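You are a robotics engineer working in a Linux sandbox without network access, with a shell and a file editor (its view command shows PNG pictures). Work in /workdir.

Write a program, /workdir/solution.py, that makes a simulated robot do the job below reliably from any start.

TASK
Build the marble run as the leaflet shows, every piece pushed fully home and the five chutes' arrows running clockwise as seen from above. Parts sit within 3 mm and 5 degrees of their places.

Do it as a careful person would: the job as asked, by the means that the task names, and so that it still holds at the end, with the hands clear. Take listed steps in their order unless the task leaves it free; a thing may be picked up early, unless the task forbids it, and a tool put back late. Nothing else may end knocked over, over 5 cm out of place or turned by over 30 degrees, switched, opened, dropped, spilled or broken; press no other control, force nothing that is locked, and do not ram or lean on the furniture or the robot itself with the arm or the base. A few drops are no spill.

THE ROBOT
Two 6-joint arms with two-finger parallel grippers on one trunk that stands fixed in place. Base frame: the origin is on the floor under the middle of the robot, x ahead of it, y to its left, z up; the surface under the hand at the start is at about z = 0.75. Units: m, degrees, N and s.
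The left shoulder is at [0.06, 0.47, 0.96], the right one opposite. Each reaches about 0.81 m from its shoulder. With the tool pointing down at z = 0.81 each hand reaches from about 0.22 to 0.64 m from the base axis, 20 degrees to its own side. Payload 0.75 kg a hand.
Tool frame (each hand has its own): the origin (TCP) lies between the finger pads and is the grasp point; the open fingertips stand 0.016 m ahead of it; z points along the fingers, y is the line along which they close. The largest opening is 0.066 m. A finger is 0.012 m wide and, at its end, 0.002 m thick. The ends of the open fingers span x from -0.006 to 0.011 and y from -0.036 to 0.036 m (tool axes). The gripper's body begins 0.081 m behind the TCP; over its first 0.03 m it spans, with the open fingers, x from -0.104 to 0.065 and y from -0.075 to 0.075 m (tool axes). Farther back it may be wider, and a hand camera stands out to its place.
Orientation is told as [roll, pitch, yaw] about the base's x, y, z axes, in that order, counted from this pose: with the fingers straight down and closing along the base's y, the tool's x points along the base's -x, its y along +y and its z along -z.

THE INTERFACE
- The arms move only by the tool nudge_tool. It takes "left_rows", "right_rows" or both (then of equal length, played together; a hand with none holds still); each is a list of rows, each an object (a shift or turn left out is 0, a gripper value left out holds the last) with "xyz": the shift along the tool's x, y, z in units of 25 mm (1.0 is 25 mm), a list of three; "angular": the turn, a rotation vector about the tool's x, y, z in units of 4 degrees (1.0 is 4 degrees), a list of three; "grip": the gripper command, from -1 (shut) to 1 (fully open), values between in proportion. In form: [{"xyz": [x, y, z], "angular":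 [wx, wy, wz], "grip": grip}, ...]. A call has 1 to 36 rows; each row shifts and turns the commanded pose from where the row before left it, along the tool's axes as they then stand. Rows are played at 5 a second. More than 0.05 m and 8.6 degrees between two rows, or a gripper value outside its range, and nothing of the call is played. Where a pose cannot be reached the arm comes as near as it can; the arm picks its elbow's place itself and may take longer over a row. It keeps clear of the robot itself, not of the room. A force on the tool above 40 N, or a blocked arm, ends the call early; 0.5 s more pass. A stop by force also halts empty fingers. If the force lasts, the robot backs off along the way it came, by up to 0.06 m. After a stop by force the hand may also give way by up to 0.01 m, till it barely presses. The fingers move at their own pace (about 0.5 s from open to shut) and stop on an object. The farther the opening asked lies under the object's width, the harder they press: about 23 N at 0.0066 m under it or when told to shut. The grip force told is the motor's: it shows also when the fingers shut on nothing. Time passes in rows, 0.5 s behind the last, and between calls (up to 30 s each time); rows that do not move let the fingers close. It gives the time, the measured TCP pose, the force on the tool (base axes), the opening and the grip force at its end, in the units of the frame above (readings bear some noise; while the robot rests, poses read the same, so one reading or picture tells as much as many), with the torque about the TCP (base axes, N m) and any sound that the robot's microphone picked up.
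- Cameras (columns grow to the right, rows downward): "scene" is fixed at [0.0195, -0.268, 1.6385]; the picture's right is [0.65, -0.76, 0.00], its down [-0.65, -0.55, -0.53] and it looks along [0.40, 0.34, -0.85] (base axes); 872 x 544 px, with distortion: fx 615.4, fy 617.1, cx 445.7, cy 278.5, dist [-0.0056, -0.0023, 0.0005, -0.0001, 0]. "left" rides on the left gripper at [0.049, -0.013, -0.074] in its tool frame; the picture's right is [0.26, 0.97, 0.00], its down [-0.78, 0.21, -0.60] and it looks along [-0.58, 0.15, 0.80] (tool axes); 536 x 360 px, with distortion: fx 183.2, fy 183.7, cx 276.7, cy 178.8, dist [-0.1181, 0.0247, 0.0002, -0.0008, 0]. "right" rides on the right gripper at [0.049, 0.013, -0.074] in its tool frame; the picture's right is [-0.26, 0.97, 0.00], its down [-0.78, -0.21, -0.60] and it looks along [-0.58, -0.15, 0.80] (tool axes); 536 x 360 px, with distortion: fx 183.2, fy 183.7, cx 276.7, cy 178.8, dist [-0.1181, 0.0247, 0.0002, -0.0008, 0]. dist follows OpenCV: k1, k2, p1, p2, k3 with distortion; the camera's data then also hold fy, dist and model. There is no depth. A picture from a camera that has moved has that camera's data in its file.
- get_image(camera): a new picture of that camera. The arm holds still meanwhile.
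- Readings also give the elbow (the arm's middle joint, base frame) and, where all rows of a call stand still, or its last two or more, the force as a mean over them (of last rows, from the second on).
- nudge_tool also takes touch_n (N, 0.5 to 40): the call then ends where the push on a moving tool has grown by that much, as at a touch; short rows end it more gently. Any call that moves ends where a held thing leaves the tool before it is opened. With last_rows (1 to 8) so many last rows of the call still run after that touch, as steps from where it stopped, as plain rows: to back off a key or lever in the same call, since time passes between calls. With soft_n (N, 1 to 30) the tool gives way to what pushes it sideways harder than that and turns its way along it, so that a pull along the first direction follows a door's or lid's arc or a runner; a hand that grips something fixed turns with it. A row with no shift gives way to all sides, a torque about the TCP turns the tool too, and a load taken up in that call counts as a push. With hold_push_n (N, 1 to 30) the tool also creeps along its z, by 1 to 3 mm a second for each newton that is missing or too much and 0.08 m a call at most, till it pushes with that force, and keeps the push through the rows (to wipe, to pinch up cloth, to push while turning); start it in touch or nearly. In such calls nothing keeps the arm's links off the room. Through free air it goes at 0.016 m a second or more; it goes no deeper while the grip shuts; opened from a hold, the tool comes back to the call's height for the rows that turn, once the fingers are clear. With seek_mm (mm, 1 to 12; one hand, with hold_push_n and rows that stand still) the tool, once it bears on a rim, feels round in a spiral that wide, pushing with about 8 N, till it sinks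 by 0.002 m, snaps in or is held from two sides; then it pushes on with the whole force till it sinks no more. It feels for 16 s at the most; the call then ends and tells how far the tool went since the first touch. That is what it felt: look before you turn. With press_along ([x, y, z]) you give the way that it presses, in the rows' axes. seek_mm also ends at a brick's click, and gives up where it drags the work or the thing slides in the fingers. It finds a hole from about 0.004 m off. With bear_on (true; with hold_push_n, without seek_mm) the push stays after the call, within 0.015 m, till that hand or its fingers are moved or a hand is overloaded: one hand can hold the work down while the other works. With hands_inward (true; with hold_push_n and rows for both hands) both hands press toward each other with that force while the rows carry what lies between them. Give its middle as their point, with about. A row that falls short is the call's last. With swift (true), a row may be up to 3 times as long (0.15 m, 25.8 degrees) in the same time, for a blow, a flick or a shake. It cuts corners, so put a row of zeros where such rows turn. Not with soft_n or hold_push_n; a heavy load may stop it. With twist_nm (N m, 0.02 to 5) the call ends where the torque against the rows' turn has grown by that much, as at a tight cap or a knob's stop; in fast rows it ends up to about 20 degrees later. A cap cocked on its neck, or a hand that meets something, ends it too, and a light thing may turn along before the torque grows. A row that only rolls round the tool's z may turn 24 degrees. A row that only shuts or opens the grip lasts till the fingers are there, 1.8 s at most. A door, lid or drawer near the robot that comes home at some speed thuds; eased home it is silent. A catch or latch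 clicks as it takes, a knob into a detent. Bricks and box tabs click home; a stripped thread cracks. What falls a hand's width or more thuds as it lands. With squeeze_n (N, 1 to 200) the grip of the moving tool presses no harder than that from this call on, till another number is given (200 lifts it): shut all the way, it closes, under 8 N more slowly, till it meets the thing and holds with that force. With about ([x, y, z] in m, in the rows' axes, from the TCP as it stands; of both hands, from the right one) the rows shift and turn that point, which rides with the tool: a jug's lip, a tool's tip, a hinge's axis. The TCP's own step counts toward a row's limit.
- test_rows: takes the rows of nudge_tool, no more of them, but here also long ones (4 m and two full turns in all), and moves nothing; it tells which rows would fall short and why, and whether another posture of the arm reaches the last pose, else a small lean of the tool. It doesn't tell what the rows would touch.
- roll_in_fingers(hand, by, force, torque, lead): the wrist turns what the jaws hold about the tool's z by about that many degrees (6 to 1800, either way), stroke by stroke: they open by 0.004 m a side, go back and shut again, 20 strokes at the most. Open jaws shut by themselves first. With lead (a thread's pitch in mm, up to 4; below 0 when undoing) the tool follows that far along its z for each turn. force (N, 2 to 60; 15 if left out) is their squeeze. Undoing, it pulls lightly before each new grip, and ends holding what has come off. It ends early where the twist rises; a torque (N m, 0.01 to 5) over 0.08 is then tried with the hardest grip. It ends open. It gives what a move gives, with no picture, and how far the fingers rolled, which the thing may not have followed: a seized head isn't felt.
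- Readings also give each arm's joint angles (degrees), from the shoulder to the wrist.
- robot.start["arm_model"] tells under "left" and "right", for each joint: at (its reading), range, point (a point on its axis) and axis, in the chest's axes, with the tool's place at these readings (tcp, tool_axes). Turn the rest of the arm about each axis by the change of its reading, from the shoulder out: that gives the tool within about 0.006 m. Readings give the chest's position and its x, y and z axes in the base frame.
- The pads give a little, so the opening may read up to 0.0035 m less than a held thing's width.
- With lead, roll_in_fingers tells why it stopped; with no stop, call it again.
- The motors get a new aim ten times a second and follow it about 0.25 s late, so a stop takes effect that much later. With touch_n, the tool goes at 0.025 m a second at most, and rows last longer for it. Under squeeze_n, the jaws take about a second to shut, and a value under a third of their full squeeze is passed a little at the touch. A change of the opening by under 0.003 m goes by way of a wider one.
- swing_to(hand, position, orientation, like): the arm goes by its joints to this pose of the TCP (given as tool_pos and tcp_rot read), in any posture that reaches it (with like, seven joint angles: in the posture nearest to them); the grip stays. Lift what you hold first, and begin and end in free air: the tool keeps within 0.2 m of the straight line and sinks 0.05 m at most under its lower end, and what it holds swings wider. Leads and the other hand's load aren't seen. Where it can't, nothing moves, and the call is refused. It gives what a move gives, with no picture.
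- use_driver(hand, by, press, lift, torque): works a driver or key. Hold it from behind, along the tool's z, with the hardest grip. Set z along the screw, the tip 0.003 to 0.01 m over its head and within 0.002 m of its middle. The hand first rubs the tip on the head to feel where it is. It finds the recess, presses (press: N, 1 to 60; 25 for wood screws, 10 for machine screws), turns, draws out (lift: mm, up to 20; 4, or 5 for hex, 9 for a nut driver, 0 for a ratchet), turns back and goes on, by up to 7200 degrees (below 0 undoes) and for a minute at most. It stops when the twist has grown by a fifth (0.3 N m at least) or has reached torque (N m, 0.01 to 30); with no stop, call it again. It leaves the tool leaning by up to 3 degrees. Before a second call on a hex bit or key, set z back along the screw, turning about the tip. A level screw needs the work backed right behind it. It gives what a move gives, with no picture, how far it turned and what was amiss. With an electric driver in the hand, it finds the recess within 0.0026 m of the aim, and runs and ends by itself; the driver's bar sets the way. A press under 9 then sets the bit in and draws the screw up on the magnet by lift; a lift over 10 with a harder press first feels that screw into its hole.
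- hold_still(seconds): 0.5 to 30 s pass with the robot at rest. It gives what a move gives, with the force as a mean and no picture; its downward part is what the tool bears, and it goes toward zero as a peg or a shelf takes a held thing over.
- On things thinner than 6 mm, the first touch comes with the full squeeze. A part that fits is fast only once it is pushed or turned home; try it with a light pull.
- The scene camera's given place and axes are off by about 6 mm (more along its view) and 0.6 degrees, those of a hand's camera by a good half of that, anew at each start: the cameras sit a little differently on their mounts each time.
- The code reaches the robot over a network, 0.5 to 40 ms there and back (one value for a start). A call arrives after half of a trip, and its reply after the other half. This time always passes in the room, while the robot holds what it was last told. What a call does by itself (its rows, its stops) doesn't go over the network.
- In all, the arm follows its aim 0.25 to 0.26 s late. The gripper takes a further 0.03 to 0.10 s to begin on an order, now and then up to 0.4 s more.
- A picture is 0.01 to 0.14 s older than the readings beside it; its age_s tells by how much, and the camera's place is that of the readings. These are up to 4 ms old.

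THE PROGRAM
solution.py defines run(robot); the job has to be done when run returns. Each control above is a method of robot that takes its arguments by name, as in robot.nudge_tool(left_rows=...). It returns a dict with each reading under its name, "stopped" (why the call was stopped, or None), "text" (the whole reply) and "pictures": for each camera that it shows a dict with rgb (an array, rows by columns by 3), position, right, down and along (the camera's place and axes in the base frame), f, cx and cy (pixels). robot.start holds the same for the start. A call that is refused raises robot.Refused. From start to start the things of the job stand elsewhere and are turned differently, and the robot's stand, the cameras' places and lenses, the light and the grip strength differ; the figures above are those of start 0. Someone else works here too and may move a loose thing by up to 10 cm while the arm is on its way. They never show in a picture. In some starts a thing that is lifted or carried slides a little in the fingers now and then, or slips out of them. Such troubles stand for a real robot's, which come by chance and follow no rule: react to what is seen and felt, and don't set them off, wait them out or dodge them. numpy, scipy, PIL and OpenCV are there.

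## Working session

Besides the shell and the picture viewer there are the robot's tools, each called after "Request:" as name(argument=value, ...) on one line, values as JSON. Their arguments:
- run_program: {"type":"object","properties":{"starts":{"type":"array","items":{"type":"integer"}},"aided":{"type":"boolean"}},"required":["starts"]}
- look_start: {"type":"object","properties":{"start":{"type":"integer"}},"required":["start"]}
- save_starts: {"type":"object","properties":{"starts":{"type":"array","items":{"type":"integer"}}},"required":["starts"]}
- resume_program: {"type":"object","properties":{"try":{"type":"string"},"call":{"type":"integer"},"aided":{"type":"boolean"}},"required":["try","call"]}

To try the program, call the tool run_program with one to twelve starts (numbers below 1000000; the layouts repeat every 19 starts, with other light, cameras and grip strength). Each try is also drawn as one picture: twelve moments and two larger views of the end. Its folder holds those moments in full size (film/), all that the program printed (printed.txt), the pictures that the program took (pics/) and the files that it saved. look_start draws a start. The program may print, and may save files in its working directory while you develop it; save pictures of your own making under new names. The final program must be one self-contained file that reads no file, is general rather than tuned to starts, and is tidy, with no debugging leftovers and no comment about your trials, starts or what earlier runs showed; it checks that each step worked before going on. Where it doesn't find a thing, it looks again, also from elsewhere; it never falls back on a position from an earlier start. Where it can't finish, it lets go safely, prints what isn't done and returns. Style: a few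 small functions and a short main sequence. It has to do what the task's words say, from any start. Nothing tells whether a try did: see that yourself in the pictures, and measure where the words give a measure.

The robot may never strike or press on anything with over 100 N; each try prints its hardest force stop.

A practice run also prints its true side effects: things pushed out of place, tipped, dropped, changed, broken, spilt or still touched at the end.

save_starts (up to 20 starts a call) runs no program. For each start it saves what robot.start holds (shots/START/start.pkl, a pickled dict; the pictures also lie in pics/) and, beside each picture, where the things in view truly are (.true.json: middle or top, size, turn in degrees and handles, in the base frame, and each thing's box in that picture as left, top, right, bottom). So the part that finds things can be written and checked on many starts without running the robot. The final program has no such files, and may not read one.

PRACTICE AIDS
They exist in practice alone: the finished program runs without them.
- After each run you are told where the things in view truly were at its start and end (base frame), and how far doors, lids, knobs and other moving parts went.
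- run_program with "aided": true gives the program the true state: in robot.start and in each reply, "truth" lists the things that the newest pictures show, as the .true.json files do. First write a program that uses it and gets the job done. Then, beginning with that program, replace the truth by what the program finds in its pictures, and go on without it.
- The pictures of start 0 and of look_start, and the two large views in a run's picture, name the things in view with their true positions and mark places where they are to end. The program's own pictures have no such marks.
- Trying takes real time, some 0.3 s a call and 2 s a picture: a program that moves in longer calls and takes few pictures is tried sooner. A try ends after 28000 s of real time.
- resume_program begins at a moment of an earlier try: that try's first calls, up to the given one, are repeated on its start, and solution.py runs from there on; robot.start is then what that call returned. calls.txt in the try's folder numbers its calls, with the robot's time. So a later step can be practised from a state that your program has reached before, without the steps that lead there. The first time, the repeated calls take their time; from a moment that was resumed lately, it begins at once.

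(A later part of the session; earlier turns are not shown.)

```bash
cd /workdir && ls && wc -l src/*.py && cat src/p4_arm.py src/p9_work.py
```

```text
__pycache__
build.py
cal1.pkl
cal1.py
cal2.py
cal3.py
cc.py
close.pkl
col.py
core.py
d1.txt
d2.txt
det.py
dv.py
ed.py
fing.pkl
fing.py
fing2.py
fing3.py
fit0.py
fit1.py
fr.py
fr2.py
g1.py
g2.py
hb.py
hy.py
hy2.py
hy3.py
kin.py
pics
pl.py
pl2.py
runs
sh.py
shots
solution.py
sp.py
sp2.py
src
st.py
start0
t1.py
t2.py
tr.py
util.py
v
vt.py
x1.py
x2.py
x3.py
x4.py
x5.py
xdev.py
   84 src/p1_geometry.py
  253 src/p2_shapes.py
  181 src/p3_vision.py
  239 src/p4_arm.py
   89 src/p5_survey.py
  107 src/p6_pieces.py
  108 src/p7_scene.py
  195 src/p8_plan.py
  233 src/p9_work.py
 1489 total
# ---------------------------------------------------------------------- arms

UPPER_ARM, FOREARM, HAND, ELBOW_SET = 0.30585, 0.30, 0.1997, 11.23 * DEG
JOINT_LOW = np.array([-170, -95, 20, -150, 11, -168]) * DEG
JOINT_HIGH = np.array([170, 68, 158, 150, 120, 168]) * DEG
STIFFNESS = np.array([90, 280, 270, 30, 130, 30])
REST = np.array([0, -2, 102, 0, 80, 0]) * DEG
WIDE = 66 * MM
# Unknowns of an arm: joint offsets, its foot's twist, its camera's twist.
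CALIBRATION_SPREAD = np.r_[np.array([0.5, 0.5, 0.5, 3.5, 1.8, 0.8]) * DEG,
                           np.array([20, 20, 4]) * MM, np.array([0.5, 0.5, 3]) * DEG,
                           np.array([4, 4, 5]) * MM, np.array([0.4, 0.4, 0.4]) * DEG]


class Setback(Exception):
    """A step didn't work out."""


class Arm:
    """One arm. Poses are true ones: readings corrected by the calibration."""

    def __init__(self, robot, name):
        self.robot, self.name = robot, name
        self.side = 1 if name == "left" else -1
        self.shoulder = np.array([0.06, 0.47 * self.side, 0.96])
        along, right = np.array([-0.5767, 0.1528 * self.side, 0.8025]), np.array([0.2561 * self.side, 0.9667, 0])
        self.nominal_mount = frame(unit(np.array([right, np.cross(along, right), along])).T,
                                   [0.0487, -0.013 * self.side, -0.0742])
        self.sightings = {}
        self.covariance = np.diag(CALIBRATION_SPREAD ** 2)
        self._set_errors(np.zeros(18))
        self._read(robot.start)
        self.aim, self.direction, self.trim = None, np.ones(6), np.zeros((2, 6))
        self.load = None

    # Kinematics

    def chain(self, q):
        """The tool's nominal pose, and the twist of the tool for a turn of each joint."""
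        upper = rotation(q[0] * Z) @ rotation((q[1] + ELBOW_SET) * Y)
        fore = upper @ rotation((q[2] - ELBOW_SET) * Y) @ rotation(q[3] * Z)
        tool = fore @ rotation(q[4] * Y) @ rotation(q[5] * Z)
        elbow = self.shoulder + UPPER_ARM * upper[:, 2]
        wrist = elbow + FOREARM * fore[:, 2]
        tip = wrist + HAND * tool[:, 2]
        axes = np.array([Z, upper[:, 1], upper[:, 1], fore[:, 2], fore[:, 1], tool[:, 2]])
        levers = tip - np.array([self.shoulder, self.shoulder, elbow, wrist, wrist, wrist])
        return frame(tool, tip), np.c_[np.cross(axes, levers), axes]

    def tool_at(self, q):
        return self.foot @ self.chain(q + self.errors[:6])[0]

    def joints_for(self, poses):
        """The joint readings for one pose or for many; nan where out of reach."""
        poses = inverse(self.foot) @ poses
        x, y, z = (poses[..., :3, 3] - HAND * poses[..., :3, 2] - self.shoulder).T
        with np.errstate(invalid="ignore"):
            bend = np.arccos((x * x + y * y + z * z - UPPER_ARM ** 2 - FOREARM ** 2) / (2 * UPPER_ARM * FOREARM))
        waist = np.arctan2(y, x)
        lean = np.arctan2(np.hypot(x, y), z) - np.arctan2(FOREARM * np.sin(bend), UPPER_ARM + FOREARM * np.cos(bend))
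        across = np.stack([-np.sin(waist), np.cos(waist), 0 * x], -1)
        along = np.stack([np.cos(waist) * np.sin(lean + bend), np.sin(waist) * np.sin(lean + bend), np.cos(lean + bend)], -1)
        m = np.stack([np.cross(across, along), across, along], -2) @ poses[..., :3, :3]
        return np.stack([waist, lean - ELBOW_SET, bend + ELBOW_SET, np.arctan2(m[..., 1, 2], m[..., 0, 2]),
                         np.arccos(m[..., 2, 2].clip(-1, 1)), np.arctan2(m[..., 2, 1], -m[..., 2, 0])], -1) - self.errors[:6]

    def leeway(self, poses):
        """The smallest distance of a joint from its limits; negative where out of reach."""
        q = self.joints_for(poses)
        return np.nan_to_num(np.minimum(q - JOINT_LOW, JOINT_HIGH - q).min(-1), nan=-1)

    def forearm(self, postures):
        """Points under the forearm, for each of the postures."""
        waist, lean, bend = postures.T[:3, :, None, None] + self.errors[:3, None, None, None]
        along, across, _ = lattice((60, 300), (-40, 40), (0, 0), 40).T[:, :, None]
        out = np.cos(waist) * X + np.sin(waist) * Y
        elbow = UPPER_ARM * (np.sin(lean + ELBOW_SET) * out + np.cos(lean + ELBOW_SET) * Z)
        points = elbow + along * (np.sin(lean + bend) * out + np.cos(lean + bend) * Z) + across * np.cross(Z, out)
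        return apply(self.foot, self.shoulder + points - 0.04 * Z)

    @property
    def pose(self):
        return self.tool_at(self.q)

    # Calibration

    def _set_errors(self, errors):
        self.errors = errors
        self.foot = twist(errors[6:12], self.shoulder)
        self.mount = twist(errors[12:], self.nominal_mount[:3, 3]) @ self.nominal_mount

    def camera_at(self, q):
        """The camera's pose; without q, its pose on the tool."""
        return self.mount if q is None else self.tool_at(q) @ self.mount

    def _sensitivity(self, q, centre):
        errors, camera, columns = self.errors, self.camera_at(q), []
        for change in np.eye(18) * 1e-3:
            self._set_errors(errors + change)
            columns.append(gap(self.camera_at(q), camera, centre) * 1e3)
        self._set_errors(errors)
        return np.array(columns).T

    def sight(self, view, q, body, floor):
        """Finds a body of known place in a view, and corrects the calibration by it."""
        if self.sightings.pop(view, None):
            self._recalibrate()
        view.pose, slopes = self.camera_at(q), self._sensitivity(q, body.centre)
        doubt = slopes @ self.covariance @ slopes.T + 16 * floor
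        fit = refine_pose([view], locate([view], body, doubt).body, spread(30, 10), reaches=(5, 3, 2, 1.5, 1.5))
        if fit.share > 0.6 and fit.count > 60:
            noise = np.linalg.inv(fit.information + np.eye(6)) + floor
            self.sightings[view] = q, body, inverse(view.pose) @ fit.body.pose, np.linalg.inv(noise)
            self._recalibrate()

    def _recalibrate(self):
        for lenient in (True, False):
            normal = np.diag(CALIBRATION_SPREAD ** -2.0)
            pull = -normal @ self.errors
            for q, body, seen, information in self.sightings.values():
                slopes, miss = self._sensitivity(q, body.centre), gap(body.pose, self.camera_at(q) @ seen, body.centre)
                weighted = slopes.T @ information / (1 if lenient else 1 + miss @ information @ miss / 60)
                normal, pull = normal + weighted @ slopes, pull + weighted @ miss
            self.covariance = np.linalg.inv(normal)
            self._set_errors(self.errors + self.covariance @ pull)

    # Readings

    def _read(self, reply):
        roll, pitch, yaw = np.array(reply[self.name + "_tcp_rot"]) * DEG
        pose = frame(tool_axes(yaw, -pitch, roll), reply[self.name + "_tool_pos"])
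        q = np.delete(reply[self.name + "_joint angles"], 2) * DEG * [-self.side, 1, 1, -self.side, 1, -self.side]
        rough, twists = self.chain(q)
        slopes = twists * np.repeat([15, 1], 3)
        miss = gap(pose, rough, rough[:3, 3]) * np.repeat([15, 1], 3)
        self.q = q + np.linalg.solve(slopes @ slopes.T + np.eye(6), slopes @ miss)
        self.opening = reply[self.name + "_gripper_width"]
        self.stopped = reply.get("stopped")

    def _call(self, control, **arguments):
        try:
            self._read(control(**arguments))
        except self.robot.Refused as refusal:
            raise Setback(refusal) from refusal

    def look(self):
        picture = self.robot.get_image(camera=self.name)["pictures"][self.name]
        return View(picture, self.camera_at(self.q), Body(finger_shape(round(self.opening, 3)), self.pose))

    # Motion

    def lead(self, q, direction):
        """How far the command has to lead each joint, against its weight and friction."""
        pose, twists = self.chain(q)
        shoulder, elbow = -twists[1, 2], -twists[2, 2]
        overhang = pose[:2, 2] @ [np.cos(q[0]), np.sin(q[0])] * HAND
        elbow_load = 10.0 * (elbow - overhang) + 2.7 * overhang
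        shoulder_load = elbow_load + 17.6 * (shoulder - elbow)
        sag = np.array([0, -0.178 * shoulder_load, -0.17 * elbow_load, 0, -overhang, 0])
        friction = np.array([0.13, 0.15 + 0.107 * shoulder_load, 0.28, 0.08, 0.15, 0.1])
        return (sag + friction * direction) * DEG + np.where(direction > 0, *self.trim)

    def swing(self, q):
        """Goes to a posture in free air; this also makes the commanded pose known."""
        self.aim = self.aims_for([q])[0]
        pose = self.chain(self.aim)[0]
        axes = pose[:3, :3] * [-1, 1, -1]
        angles = np.array([np.arctan2(axes[2, 1], axes[2, 2]), -np.arcsin(axes[2, 0]), heading(axes[:, 0])]) / DEG
        like = np.insert(self.aim / DEG * [-self.side, 1, 1, -self.side, 1, -self.side], 2, 0)
        self._call(self.robot.swing_to, hand=self.name, position=pose[:3, 3].tolist(),
                   orientation=angles.tolist(), like=like.tolist())

    def command(self, aims, opening=None, **options):
        """Plays commanded postures, one a row unless they are too far apart."""
        aims = [q for a, b in itertools.pairwise([self.aim, *aims])
                for q in np.linspace(a, b, self.strides(a, b, 0.04, 7 * DEG) + 1)[1:]]
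        for start in range(0, len(aims), 36):
            poses = [self.chain(q)[0] for q in [self.aim, *aims[start:start + 36]]]
            steps = [inverse(a) @ b for a, b in zip(poses, poses[1:])]
            rows = [{"xyz": (s[:3, 3] / 0.025).tolist(), "angular": (rotation_vector(s[:3, :3]) / DEG / 4).tolist()}
                    for s in steps]
            if opening is not None:
                rows[0]["grip"] = float(np.clip(2 * opening / WIDE - 1, -1, 1))
            self._call(self.robot.nudge_tool, **{self.name + "_rows": rows}, **options)
            self.aim = aims[start + len(rows) - 1]
            if self.stopped or abs(self.aim - self.q).max() > 6 * DEG:
                reason = self.stopped or "the arm fell short"
                self.swing(self.q)
                raise Setback(reason)

    def aims_for(self, postures, force=(0, 0, 0)):
        """Commands that move through the postures while the tool pushes with the force."""
        aims, last = [], self.q
        for q in postures:
            moves = abs(q - last) > 0.04 * DEG
            self.direction, last = np.where(moves, np.sign(q - last), self.direction), np.where(moves, q, last)
            aims.append(q + self.lead(q, self.direction) + self.chain(q)[1][:, :3] @ force / STIFFNESS)
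        return aims

    def strides(self, start, end, length, angle):
        """Into how many steps of at most this length and angle a move has to be cut."""
        motion = (end - start) @ self.chain((start + end) / 2)[1]
        return int(max(np.linalg.norm(motion[:3]) / length, np.linalg.norm(motion[3:]) / angle,
                       abs(end - start).max() / angle / 1.5)) + 1

    def follow(self, waypoints, pace=1.0, opening=None, **options):
        """Moves through postures, slowing at each."""
        postures = []
        for start, end in itertools.pairwise([self.q, *waypoints]):
            shares = np.linspace(0, 1, self.strides(start, end, 0.02 * pace, 4 * DEG * pace) + 1)[1:]
            postures += list(start + np.outer(shares - 0.1 * np.sin(2 * np.pi * shares), end - start))
        self.command(self.aims_for(postures), opening, **options)

    def posture(self, pose):
        if self.leeway(pose) < -6 * DEG:
            raise Setback("a pose is out of reach")
        return self.joints_for(pose)

    def settle(self, pose):
        """Goes to a pose close by in free air, and learns from what it misses it by."""
        q = self.posture(pose)
        self.swing(q)
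        self.trim += 0.25 * np.array([self.direction > 0, self.direction < 0]) * (q - self.q)
        self.trim = self.trim.clip(-0.4 * DEG, 0.4 * DEG)

    def ease_to(self, *poses):
        """A short, slow move."""
        self.follow([self.posture(pose) for pose in poses], pace=0.25, touch_n=30)

    def press(self, pose, newtons):
        """Moves toward a pose where the tool may meet something, and bears down there."""
        self.command(self.aims_for([self.posture(pose)] * 2, -newtons * Z), touch_n=30)

    def grip(self, opening):
        self.command([self.aim] * 2, opening)

    @property
    def held(self):
        return self.load.at(self.pose @ self.load.pose)
# ------------------------------------------------------------- keeping track

def forget_moved(view, scene):
    """Forgets the loose pieces that a view should show but doesn't."""
    for piece in nearby(scene.loose, view.eye, 0.26):
        others = scene.others(piece)
        if (view.shows(apply(piece.pose, piece.shape.core), others).mean() > 0.6
                and colour_share([view], piece, others) < 0.6
                and locate([view], piece, doubt_about(piece, 2, 1.5), others).share < 0.5):
            note("  forget", piece.kind, (piece.centre / MM).round(), colour_share([view], piece, others))
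            scene.loose.remove(piece)


def search(arms, scene):
    """Looks around for the pieces whose places aren't known."""
    views = []
    for arm in sorted(arms, key=is_parked):
        if scene.missing:
            for view in tour(arm, scene):
                forget_moved(view, scene)
                views.append(view)
            scene.loose += find_pieces(views, scene)
            note("  searched", arm.name, "missing", scene.missing)


def sight_load(arm, view, scene):
    """Measures how the held piece sits in the fingers; tells whether it was recognised."""
    held, axes = arm.held, arm.pose[:3, :3].T
    turns = np.array([4 * axes[1], 1.5 * np.cross(axes[1], held.axis), 2 * held.axis * (not held.shape.round)]) * DEG
    slips = np.block([[axes * [[2], [0.7], [2]] * MM, np.zeros((3, 3))],
                      [np.cross(turns, held.centre - arm.pose[:3, 3]), turns]])
    fits = [locate([view], held, width * slips.T @ slips, scene.others(held)) for width in (0.3, 4)]
    fit = fits[1] if fits[1].share > fits[0].share + 0.03 else fits[0]
    note("    load", [(round(f.share, 2), round(f.count)) for f in fits], G(inverse(arm.pose) @ fit.body.pose, arm.load.pose, np.array([.0035, 0, .007])))
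    if fit.share > 0.45:
        arm.load = fit.body.at(inverse(arm.pose) @ fit.body.pose)
    return fit.share > 0.45


def sight_seat(view, scene, piece):
    """Measures the sockets of the next seat; returns the piece as it would sit in them."""
    seat = scene.open_seats[0]
    around = [piece, *nearby(scene.loose, seat.centre)]
    fit = locate([view], Body(Assembly(scene.tower[-9:], seat.centre), np.eye(4)), spread([2, 2, 0.6], [0.2, 0.2, 0.8]), around)
    if fit.share < 0.45:
        raise Setback("the tower isn't as expected")
    motion, sockets = fit.body.pose, []
    tower = [body.at(motion @ body.pose) for body in scene.tower]
    for post in apply(motion, seat.posts):
        below = [body for body in tower if np.linalg.norm(body.posts + STOREY * Z - post, axis=1).min() < 5 * MM]
        for body in below:
            others = around + [other for other in tower[-5:] if other is not body]
            post = apply(refine_pose([view], body, doubt_about(body, [0.6, 0.6, 0.2], 0.3), others).body.pose @ inverse(body.pose), post)
        sockets.append(post)
    note("    seat", round(fit.share, 2), round(fit.count), G(motion, np.eye(4), seat.centre), ((sockets - apply(motion, seat.posts)) / MM).ravel())
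    scene.move_tower(motion)
    axes = rotation(np.cross(piece.axis, motion[:3, 2])) @ piece.pose[:3, :3]
    if len(sockets) == 2:
        axes = rotation(np.cross(axes[:, 0], unit(sockets[1] - sockets[0]))) @ axes
    return piece.at(frame(axes, np.mean(sockets, 0) - axes @ piece.shape.posts.mean(0)))


# ------------------------------------------------------------------- working

def is_parked(arm):
    return abs(arm.q - REST).max() < 3 * DEG


def park(arm, scene):
    if not is_parked(arm):
        arm.follow(plan_route(arm, REST, scene.heights()))


def hover(arm, scene, pose, opening=None):
    arm.follow(plan_route(arm, arm.posture(shifted(pose, HOVER * Z)), scene.heights()), opening=opening)
    return arm.look()


def release(arm, opening):
    arm.grip(opening)
    arm.load = None
    arm.follow(ladder(arm, arm.q)[:3], pace=0.3)


def pick_up(move, scene):
    arm, piece = move.arm, move.piece
    view = hover(arm, scene, piece.pose @ move.grip, move.opening)
    fit = locate([view], piece, doubt_about(piece, [2.5, 2.5, 1], 1.5), scene.others(piece))
    note("    pick", round(fit.share, 2), round(fit.count), G(fit.body.pose, piece.pose, piece.centre))
    scene.loose.remove(piece)
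    if fit.share < 0.5:
        forget_moved(view, scene)
        raise Setback(f"the {piece.kind} piece isn't where it was")
    pose = fit.body.pose @ move.grip
    arm.settle(shifted(pose, 0.85 * HOVER * Z))
    arm.ease_to(pose)
    note("    at", G(arm.pose, pose))
    arm.grip(0)
    if arm.opening < 2 * piece.shape.holds[0, 2] - 5 * MM:
        release(arm, move.opening)
        raise Setback(f"the fingers missed the {piece.kind} piece")
    held = inverse(arm.pose) @ fit.body.pose
    pinched = apply(held, move.grip[2, 3] * Z + min(piece.shape.posts, key=lambda post: abs(post[0] - move.grip[0, 3])))
    squaring = np.cross(held[:3, 2], held[:3, 2] * [1, 0, 1])
    arm.load = piece.at(twist(np.r_[-pinched * Y, squaring], pinched) @ held)
    note("    closed", arm.opening, G(arm.pose, pose))


def put_down(arm, scene, goal, tool):
    """Sets the held piece on the board or the desk, with the tool as planned if it can't be turned to suit."""
    sight_load(arm, hover(arm, scene, tool), scene)
    pose = goal @ inverse(arm.load.pose)
    if arm.leeway(pose) < -2 * DEG:
        pose = shifted(tool, (arm.load.at(goal).skin[:, 2].min() - apply(tool, arm.load.skin)[:, 2].min()) * Z)
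    arm.settle(shifted(pose, 20 * MM * Z))
    arm.ease_to(shifted(pose, 3 * MM * Z))
    for newtons in (0.7, 2, 3.5):
        if arm.pose[2, 3] > pose[2, 3] + 1 * MM:
            arm.press(pose, newtons)
    note("    down", G(arm.pose, pose))
    scene.loose.append(arm.held)
    release(arm, opening_for(arm.load.shape))


def line_up(arm, seated):
    """Brings the held piece's spigots just over their sockets."""
    home = seated.pose @ inverse(arm.load.pose)
    for height in (3.5, 2.5, 2, 1.5):
        arm.settle(shifted(home, (SOCKET + height * MM) * Z))
        misses = arm.held.posts - seated.posts
        note("      line", (misses / MM).ravel())
        if np.linalg.norm(misses[:, :2], axis=1).max() < 0.7 * MM:
            break


def push_home(arm, seated):
    """Lowers the held piece, and presses it only once it has entered; tells whether it is home."""
    home = seated.pose @ inverse(arm.load.pose)
    for height, newtons, highest in ((5, 0, 9.9), (2, 0, 6.5), (0, 3, 6.5), (0, 6, 1.8)):
        arm.press(shifted(home, height * MM * Z), newtons)
        note("      push", height, newtons, ((arm.held.posts - seated.posts) / MM).ravel())
        if arm.pose[2, 3] - home[2, 3] > highest * MM:
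            return False
    arm.press(home, 0)
    return True


def insert(arm, scene, tool):
    """Fits the held piece into the next seat; tells whether it went home."""
    view = hover(arm, scene, tool)
    for attempt, offset in enumerate([0 * X, 0 * X, 0 * X, *circle(5)]):
        if not sight_load(arm, view, scene):
            return False
        seated = sight_seat(view, scene, arm.held)
        if attempt:
            seated = seated.at(shifted(seated.pose, offset * MM))
            line_up(arm, seated)
            if push_home(arm, seated):
                return True
            arm.ease_to(shifted(arm.pose, SOCKET * Z))
        arm.settle(shifted(seated.pose @ inverse(arm.load.pose), 2 * SOCKET * Z))
        view = arm.look()
    return False


def check_seated(arm, scene, piece):
    """Looks at a piece that was let go in its seat, and counts it as built if it is home."""
    view = arm.look()
    fit = locate([view], piece, doubt_about(piece, 1.5, 1), scene.others(piece))
    misses = fit.body.posts - sight_seat(view, scene, fit.body).posts
    note("    check", round(fit.share, 2), round(fit.count), (misses / MM).ravel())
    if fit.share > 0.5 and abs(misses).max() < 2.5 * MM:
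        scene.fill_next_seat()
    elif fit.share > 0.5:
        scene.loose.append(fit.body)


def carry_out(move, scene):
    arm = move.arm
    pick_up(move, scene)
    if not move.final:
        put_down(arm, scene, move.goal, move.tool)
    elif insert(arm, scene, move.tool):
        piece = arm.held
        release(arm, opening_for(piece.shape))
        check_seated(arm, scene, piece)
    else:
        raise Setback(f"the {move.piece.kind} piece doesn't go in")


def free_hand(move, scene):
    """After a setback, puts a piece that is still held back where it came from."""
    arm = move.arm
    for _ in range(3):
        with contextlib.suppress(Setback):
            if arm.load and arm.opening < 15 * MM:
                release(arm, move.opening)
            elif arm.load:
                put_down(arm, scene, move.piece.pose, move.piece.pose @ move.grip)


def build(arms, scene):
    for _ in range(4 * len(SEATS)):
        if not scene.open_seats:
            return
        search(arms, scene)
        move = next_move(arms, scene)
        if move is None or any(arm.load for arm in arms):
            raise Setback(f"found no way to fetch the next {scene.open_seats[0].kind} piece")
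        try:
            park(arms[move.arm is arms[0]], scene)
            carry_out(move, scene)
        except Setback as setback:
            print(f"Trying again: {setback}")
            scene.bad_poses.append(shifted(move.arm.pose, -HOVER / 2 * Z))
            free_hand(move, scene)
    raise Setback("too many setbacks")


def run(robot):
    arms, scene = [Arm(robot, "left"), Arm(robot, "right")], None
    try:
        for arm in arms:
            arm.swing(REST)
        scene = survey(arms)
        build(arms, scene)
        print("The marble run is built.")
    except Setback as setback:
        unbuilt = scene.open_seats if scene else SEATS
        print(f"Not finished: {setback}. Not in place: {', '.join(seat.kind for seat in unbuilt)}.")
    for arm in arms if scene else ():
        with contextlib.suppress(Setback):
            park(arm, scene)
```

```bash
cd /workdir && cat src/p7_scene.py src/p8_plan.py
```

```text
# --------------------------------------------------------------------- scene

STOREY, SOCKET = 36 * MM, 8 * MM
FRONT_LEFT, FRONT_RIGHT, BACK_LEFT, BACK_RIGHT, MIDDLE = (-50, 50), (-50, -50), (50, 50), (50, -50), (0, 0)
# The leaflet's steps, one for each storey: the pieces with their sockets, from an arrow's tail to its head.
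LEAFLET = [
    [("tube", BACK_LEFT), ("tube", BACK_RIGHT), ("dish", FRONT_LEFT, MIDDLE), ("tube", FRONT_RIGHT)],
    [("tube", BACK_LEFT), ("tube", BACK_RIGHT), ("blue", FRONT_RIGHT, FRONT_LEFT)],
    [("tube", BACK_LEFT), ("red", BACK_RIGHT, FRONT_RIGHT), ("tube", FRONT_LEFT)],
    [("yellow", BACK_LEFT, BACK_RIGHT), ("tube", FRONT_LEFT), ("tube", FRONT_RIGHT)],
    [("purple", FRONT_LEFT, BACK_LEFT), ("tube", FRONT_RIGHT)],
    [("orange", FRONT_RIGHT, FRONT_LEFT)],
    [("spire", FRONT_LEFT), ("funnel", FRONT_RIGHT)],
]
SEATS = [Body(SHAPES[kind], frame(rotation(heading(np.subtract(sockets[-1], sockets[0])) * Z),
                                  np.r_[sockets[0], 0] * MM + (SOCKET + storey * STOREY) * Z)
              @ frame(origin=-SHAPES[kind].posts[0]), kind)
         for storey, step in enumerate(LEAFLET) for kind, *sockets in step]


class Heights:
    """A map of how high things stand. All that lies above it is free."""

    ORIGIN, STEP, SIZE = np.array([0.0, -0.7]), 2 * MM, np.array([450, 720])
    MARGINS_MM = np.array([0, 2, 4, 8, 12, 20])

    def __init__(self, bodies):
        tops = np.full(self.SIZE, DESK_TOP, np.float32)
        for body in bodies:
            window, footprint = self.footprint(body)
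            np.maximum(tops[window], footprint, out=tops[window])
        discs = [cv2.getStructuringElement(cv2.MORPH_ELLIPSE, (margin + 1,) * 2) for margin in self.MARGINS_MM[1:]]
        self.maps = np.array([cv2.dilate(tops, disc).ravel() for disc in discs])

    @classmethod
    def cells(cls, points):
        return ((points[..., :2] - cls.ORIGIN) / cls.STEP + 0.5).astype(int).clip(0, cls.SIZE - 1)

    @classmethod
    @functools.lru_cache(80)
    def footprint(cls, body):
        cells = cls.cells(body.skin)
        window = tuple(slice(low, high + 1) for low, high in zip(cells.min(0), cells.max(0)))
        xy, tops = np.moveaxis(np.mgrid[window], 0, -1) * cls.STEP + cls.ORIGIN, 0
        for planes in body.solids:
            planes = np.unique(planes, axis=0)
            rises = planes[:, 2] + 1e-9
            levels = -(xy @ planes[:, :2].T + planes[:, 3] - 0.3 * MM) / rises
            top = levels[..., rises > 0].min(-1)
            tops = np.maximum(tops, np.where(top >= levels[..., rises < 0].max(-1), top, 0))
        return window, tops.astype(np.float32)

    def around(self, points):
        """For each margin, the height of what stands that near to each point."""
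        return self.maps.take(self.cells(points) @ [self.SIZE[1], 1], axis=1)

    def clearance(self, clouds):
        """The free distance, up to the widest margin, around each cloud of points."""
        above = (clouds[..., 2].astype(np.float32) - self.around(clouds)).min(-1)
        return above.clip(self.MARGINS_MM[:-1, None] * MM, self.MARGINS_MM[-1] * MM).min(0)


class Scene:
    """Where the tower, the loose pieces and the things around them are."""

    def __init__(self, plate, robot_base):
        leaflet = Shape().block([(x, y, z) for x, z in ((109, -6), (109, 6), (290, 262), (307, 262), (307, -6))
                                 for y in (-355, 53)])
        desk_things = Shape().box((180, 330), (50, 500), (-6, 22)).box((30, 330), (-600, -370), (-6, 18))
        trunk = Shape().box((-180, 178), (-600, 600), (700, 835))
        for y in (-470, 470):
            trunk.box((-40, 150), (y - 100, y + 100), (700, 920))
        self.board, self.leaflet = Body(add_board(Shape()), plate), Body(leaflet, plate)
        self.fixtures = [self.board, self.leaflet, Body(desk_things, plate), Body(trunk, robot_base)]
        self.built, self.loose, self.bad_poses = [], [], []
        self.plate = Body(plate_shape(), plate)

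    @staticmethod
    @functools.lru_cache(40)
    def placed(seat, plate):
        return seat.at(plate.pose @ seat.pose)

    @property
    def tower(self):
        return [self.plate] + [self.placed(seat, self.plate) for seat in SEATS if seat in self.built]

    @property
    def open_seats(self):
        return [self.placed(seat, self.plate) for seat in SEATS if seat not in self.built]

    def fill_next_seat(self):
        self.built.append(next(seat for seat in SEATS if seat not in self.built))

    @property
    def missing(self):
        """The kinds of the pieces that are still needed and whose places aren't known."""
        return list((Counter(b.kind for b in self.open_seats) - Counter(b.kind for b in self.loose)).elements())

    def others(self, body):
        return [other for other in nearby(self.tower + self.loose, body.centre, 0.2) if other is not body]

    def heights(self, without=None):
        return Heights([body for body in self.fixtures + self.tower + self.loose if body is not without])

    def move_tower(self, motion):
        """Follows the part of a motion that slides the plate on the board."""
        pose = motion @ self.plate.pose
        self.plate = self.plate.at(frame(rotation(heading(pose[:, 0]) * Z), (*pose[:2, 3], BOARD_TOP)))
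# ------------------------------------------------------------------ planning

PAD_MIDDLE, FINGER_GAP, HOVER = 3.5 * MM, 6.5 * MM, 32 * MM
TILTS = np.array([0, 10, 20, 28, 35, 41, 47, 53, 62, 75, 90, 105, 120, 130, 136, 141]) * DEG
TILTS = np.r_[-TILTS[:0:-1], TILTS]
AZIMUTHS = np.arange(24) * 15 * DEG
REGRASP_COST = 4.0

Move = namedtuple("Move", "arm piece grip opening goal tool final")


@functools.cache
def grips(shape):
    """Tool poses in a piece's frame, by hold, tilt and azimuth."""
    turns = np.array([[frame(tool_axes(azimuth, tilt)) for azimuth in AZIMUTHS] for tilt in TILTS])
    return np.array([shifted(turns @ frame(origin=(-PAD_MIDDLE, 0, -ahead)), (x, 0, z))
                     for x, z, _, ahead in shape.holds])


def opening_for(shape):
    return min(2 * (shape.holds[0, 2] + FINGER_GAP), WIDE)


def shortfall(value, least, enough):
    """A cost that grows from 0 to 1 as a value sinks to its least, and is endless below that."""
    return np.where(value < least - 1e-6, np.inf, ((enough - value) / (enough - least)).clip(0))


def crowding(poses, opening, heights):
    """The cost of how near the open hand comes to things."""
    costs = 2 * shortfall(heights.clearance(apply_each(poses, finger_points(opening))), 2 * MM, 4 * MM)
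    free = np.isfinite(costs)
    costs[free] += 3 * shortfall(heights.clearance(apply_each(poses[free], HAND_POINTS)), 4 * MM, 16 * MM)
    return costs


@functools.cache
def own_crowding(shape, up):
    """For each grip, the cost of the piece itself being in the way of a hand from above."""
    upright = rotation(unit(np.cross(up, Z) + 1e-6 * X) * angle_between(np.array(up), Z))
    body = Body(shape, frame(upright, (0.45, 0, 1.2)))
    poses = body.pose @ grips(shape)
    costs, downward = np.full(poses.shape[:3], np.inf), poses[..., 2, 2] < 0.1
    costs[downward] = crowding(poses[downward], opening_for(shape), Heights([body])) / 4
    return costs + ((shape.holds[:, 1, None, None] - shape.holds[0, 1]) / (12 * MM)) ** 2


def grip_costs(arm, body, heights, bad_poses):
    """How awkward each grip on a piece is for an arm; endless where it can't be had."""
    poses = body.pose @ grips(body.shape)
    costs = own_crowding(body.shape, tuple(body.pose[2, :3].round(1))) + 1 + poses[..., 2, 2]
    left = np.isfinite(costs)
    leeway = np.minimum(arm.leeway(poses[left]), arm.leeway(shifted(poses[left], 0.06 * Z)))
    costs[left] += 4 * shortfall(leeway, 0, 20 * DEG) ** 2
    left = np.isfinite(costs)
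    costs[left] += crowding(poses[left], opening_for(body.shape), heights)
    costs[left] += 3 * shortfall(heights.clearance(arm.forearm(arm.joints_for(poses[left]))), 8 * MM, 20 * MM)
    for bad in bad_poses:
        costs[left] += 3 * np.exp(-(((poses[left] - bad) * [1.5, 1.5, 1.5, 25]) ** 2).sum((1, 2)))
    return costs


@functools.cache
def sight_costs(arm, shape):
    """For each grip, how poorly the hand's camera would see the spigots and their sockets."""
    view = View(arm.robot.start["pictures"][arm.name], arm.mount, Body(finger_shape(2 * shape.holds[0, 2]), np.eye(4)))
    pieces = np.linalg.inv(grips(shape)).reshape(-1, 4, 4)
    costs = ((abs(TILTS[:, None] + 33 * DEG) - 60 * DEG) / (22 * DEG)) ** 2 + 6 * (TILTS[:, None] < 0)
    for post, height in itertools.product(shape.posts, (-8, 26)):
        points = apply_each(pieces, post + (16 * circle(8) + height * Z) * MM)
        unseen = 1 - np.array([view.shows(ring, []).mean() for ring in points])
        costs = costs + (4 if height < 0 else 2) * unseen.reshape(grips(shape).shape[:3]) ** 2
    return costs


def stopovers(piece, scene, heights):
    """Poses on free parts of the board in which a piece can be put down to be gripped anew."""
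    shape, random, found = piece.shape, np.random.default_rng(0), []
    rolls = [0] if piece.axis[2] > 0.7 else [0, *shape.rests[abs(np.sin(shape.rests)) > 0.5]]
    for roll in rolls * 3000:
        axes = rotation(random.uniform(-np.pi, np.pi) * Z) @ rotation(roll * X)
        spot = np.r_[random.uniform((-0.17, -0.32), (0.08, 0.32)), -(shape.skin @ axes[2]).min()]
        body, skin = piece.at(scene.board.pose @ frame(axes, spot)), apply(frame(axes, spot), shape.skin)
        on_board = (abs(skin[skin[:, 2] < 3 * MM, :2] - (-0.045, 0)) < (0.14, 0.335)).all()
        if on_board and heights.around(body.skin)[3].max() < BOARD_TOP + 2 * MM:
            found.append(body)
            if len(found) == 120 * len(rolls):
                break
    return found


def picks(pieces, scene):
    """The poses in which pieces can be taken: a lying tube also askew, for the fingers to square it."""
    heights = scene.heights()
    for piece in pieces:
        yield piece, piece, heights
        if piece.kind == "tube" and abs(piece.axis[2]) < 0.3:
            for angle in (-22 * DEG, 22 * DEG):
                yield piece, piece.at(twist(np.r_[0, 0, 0, angle * Z], piece.centre) @ piece.pose), scene.heights(piece)


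def plan_move(arms, scene, pieces, ends, seated=True):
    """The first move of the cheapest way to bring one of the pieces to one of the ends; None if there is none.

    Tables of costs run by place, arm, hold, tilt and azimuth.
    """
    def table(bodies, heights):
        return np.array([[grip_costs(arm, body, heights, scene.bad_poses) for arm in arms] for body in bodies])

    def any_spin(costs):
        return costs.min(-1, keepdims=True) + 0 * AZIMUTHS if shape.round else costs

    starts = [(piece, taken, table([taken], heights) + 4 * (taken is not piece)) for piece, taken, heights in picks(pieces, scene)]
    if not ends or all(np.isinf(costs.min()) for *_, costs in starts):
        return None
    shape, picking, goals = ends[0].shape, np.vstack([costs for *_, costs in starts]), list(ends)
    heights = scene.heights(without=pieces[0] if len(pieces) == 1 else None)
    onward = ending = table(ends, heights) + seated * np.array([sight_costs(arm, shape) for arm in arms])
    for regrasps in range(3):
        if (picking + any_spin(onward.min(0))).min() < (regrasps + 1.2) * REGRASP_COST + picking.min() + ending.min():
            break
        if not regrasps:
            goals += stopovers(min(pieces, key=lambda piece: piece.axis[2]), scene, heights)
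            between = (table(goals, heights).T + [1 - goal.axis[2] for goal in goals]).T[len(ends):]
        rest = (between + any_spin(onward.min(0))).min((1, 2, 3, 4), keepdims=True)
        onward = np.vstack([ending, between + rest + REGRASP_COST])
    totals = picking + any_spin(onward.min(0))
    if np.isinf(totals.min()):
        return None
    start, arm, hold, tilt, azimuth = np.unravel_index(totals.argmin(), totals.shape)
    (piece, taken, _), ring = starts[start], grips(shape)[hold, tilt]
    goal = any_spin(onward)[:, arm, hold, tilt, azimuth].argmin()
    tool = goals[goal].pose @ ring[onward[goal, arm, hold, tilt].argmin() if shape.round else azimuth]
    note("plan", piece.kind, arms[arm].name, "cost %.1f" % totals.min(), "pick %.1f" % picking[start, arm, hold, tilt, azimuth], "hold", hold, "tilt %.0f" % (TILTS[tilt] / DEG) + "s" * (taken is not piece), "az", azimuth * 15, "from", (piece.centre / MM).round(), "up %.1f" % piece.axis[2], *(["SEAT"] if goal == 0 and seated else ["to", (goals[goal].centre / MM).round(), "up %.1f" % goals[goal].axis[2]]))
    return Move(arms[arm], piece, inverse(piece.pose) @ taken.pose @ ring[azimuth],
                opening_for(shape) if taken is piece else 60 * MM, tool @ inverse(ring[azimuth]), tool, seated and goal == 0)


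def plan_clearing(arms, scene, blocked):
    """A move that takes a loose piece out of the way of the blocked ones; None if there is none."""
    for body in blocked:
        for piece in sorted(nearby(scene.loose, body.centre, 0.14), key=lambda p: np.linalg.norm(p.centre - body.centre)):
            if piece not in blocked:
                spots = [spot for spot in stopovers(piece, scene, scene.heights())
                         if not nearby([*blocked, scene.plate], spot.centre, 0.17)]
                if move := plan_move(arms, scene, [piece], spots, seated=False):
                    return move
    return None


def next_move(arms, scene):
    """The move toward the next seat. Pieces that the growing tower would hem in are used first."""
    seat, finished = scene.open_seats[0], Heights(scene.fixtures + scene.tower + scene.open_seats)
    pieces = [piece for piece in scene.loose if piece.kind == seat.kind]
    urgent = [piece for piece in pieces if min(grip_costs(arm, piece, finished, []).min() for arm in arms) > 4]
    return (plan_move(arms, scene, urgent, [seat]) or plan_clearing(arms, scene, urgent)
            or plan_move(arms, scene, pieces, [seat]) or plan_clearing(arms, scene, pieces and pieces + [seat]))


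def ladder(arm, q):
    """Postures that lift the tool straight up, as far as the arm can."""
    rungs = [q]
    for height in (20, 40, 65, 90, 130, 170, 210, 250, 290):
        pose = shifted(arm.tool_at(q), height * MM * Z)
        if arm.leeway(pose) < -4 * DEG or abs(arm.joints_for(pose) - rungs[-1]).max() > 35 * DEG:
            break
        rungs.append(arm.joints_for(pose))
    return rungs


def path_clearance(arm, waypoints, heights):
    postures = np.vstack([np.linspace(a, b, arm.strides(a, b, 0.015, 6 * DEG) + 1) for a, b in itertools.pairwise(waypoints)])
    points = [HAND_POINTS, *([arm.load.skin[::3], finger_points(round(arm.opening, 3))] if arm.load else [finger_points(0.05)])]
    clouds = apply_each(np.array([arm.tool_at(q) for q in postures]), np.vstack(points))
    return heights.clearance(np.hstack([clouds, arm.forearm(postures)])).min()


def plan_route(arm, goal, heights):
    """Postures that lead up, across and down to the goal posture, clear of all things."""
    routes = []
    ups, downs = ladder(arm, arm.q), ladder(arm, goal)
    for i, j in itertools.product(range(len(ups)), range(len(downs))):
        middle, lift = (ups[i] + downs[j]) / 2, np.eye(6)[1] * DEG
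        for detour, via in ((0, []), (3.5, [middle - 8 * lift]), (7.5, [middle - 22 * lift]), (12.5, [REST])):
            routes.append((i + j + detour, ups[:i], [ups[i], *via, downs[j]], downs[:j][::-1]))
    best, best_cost = None, np.inf
    for length, up, across, down in sorted(routes, key=lambda route: route[0]):
        if length >= best_cost:
            break
        cost = length + 16 * shortfall(path_clearance(arm, across, heights), 4 * MM, 20 * MM)
        if cost < best_cost:
            best, best_cost = up + across + down, cost
    if best is None:
        raise Setback("no free way")
    return best[1:]
```

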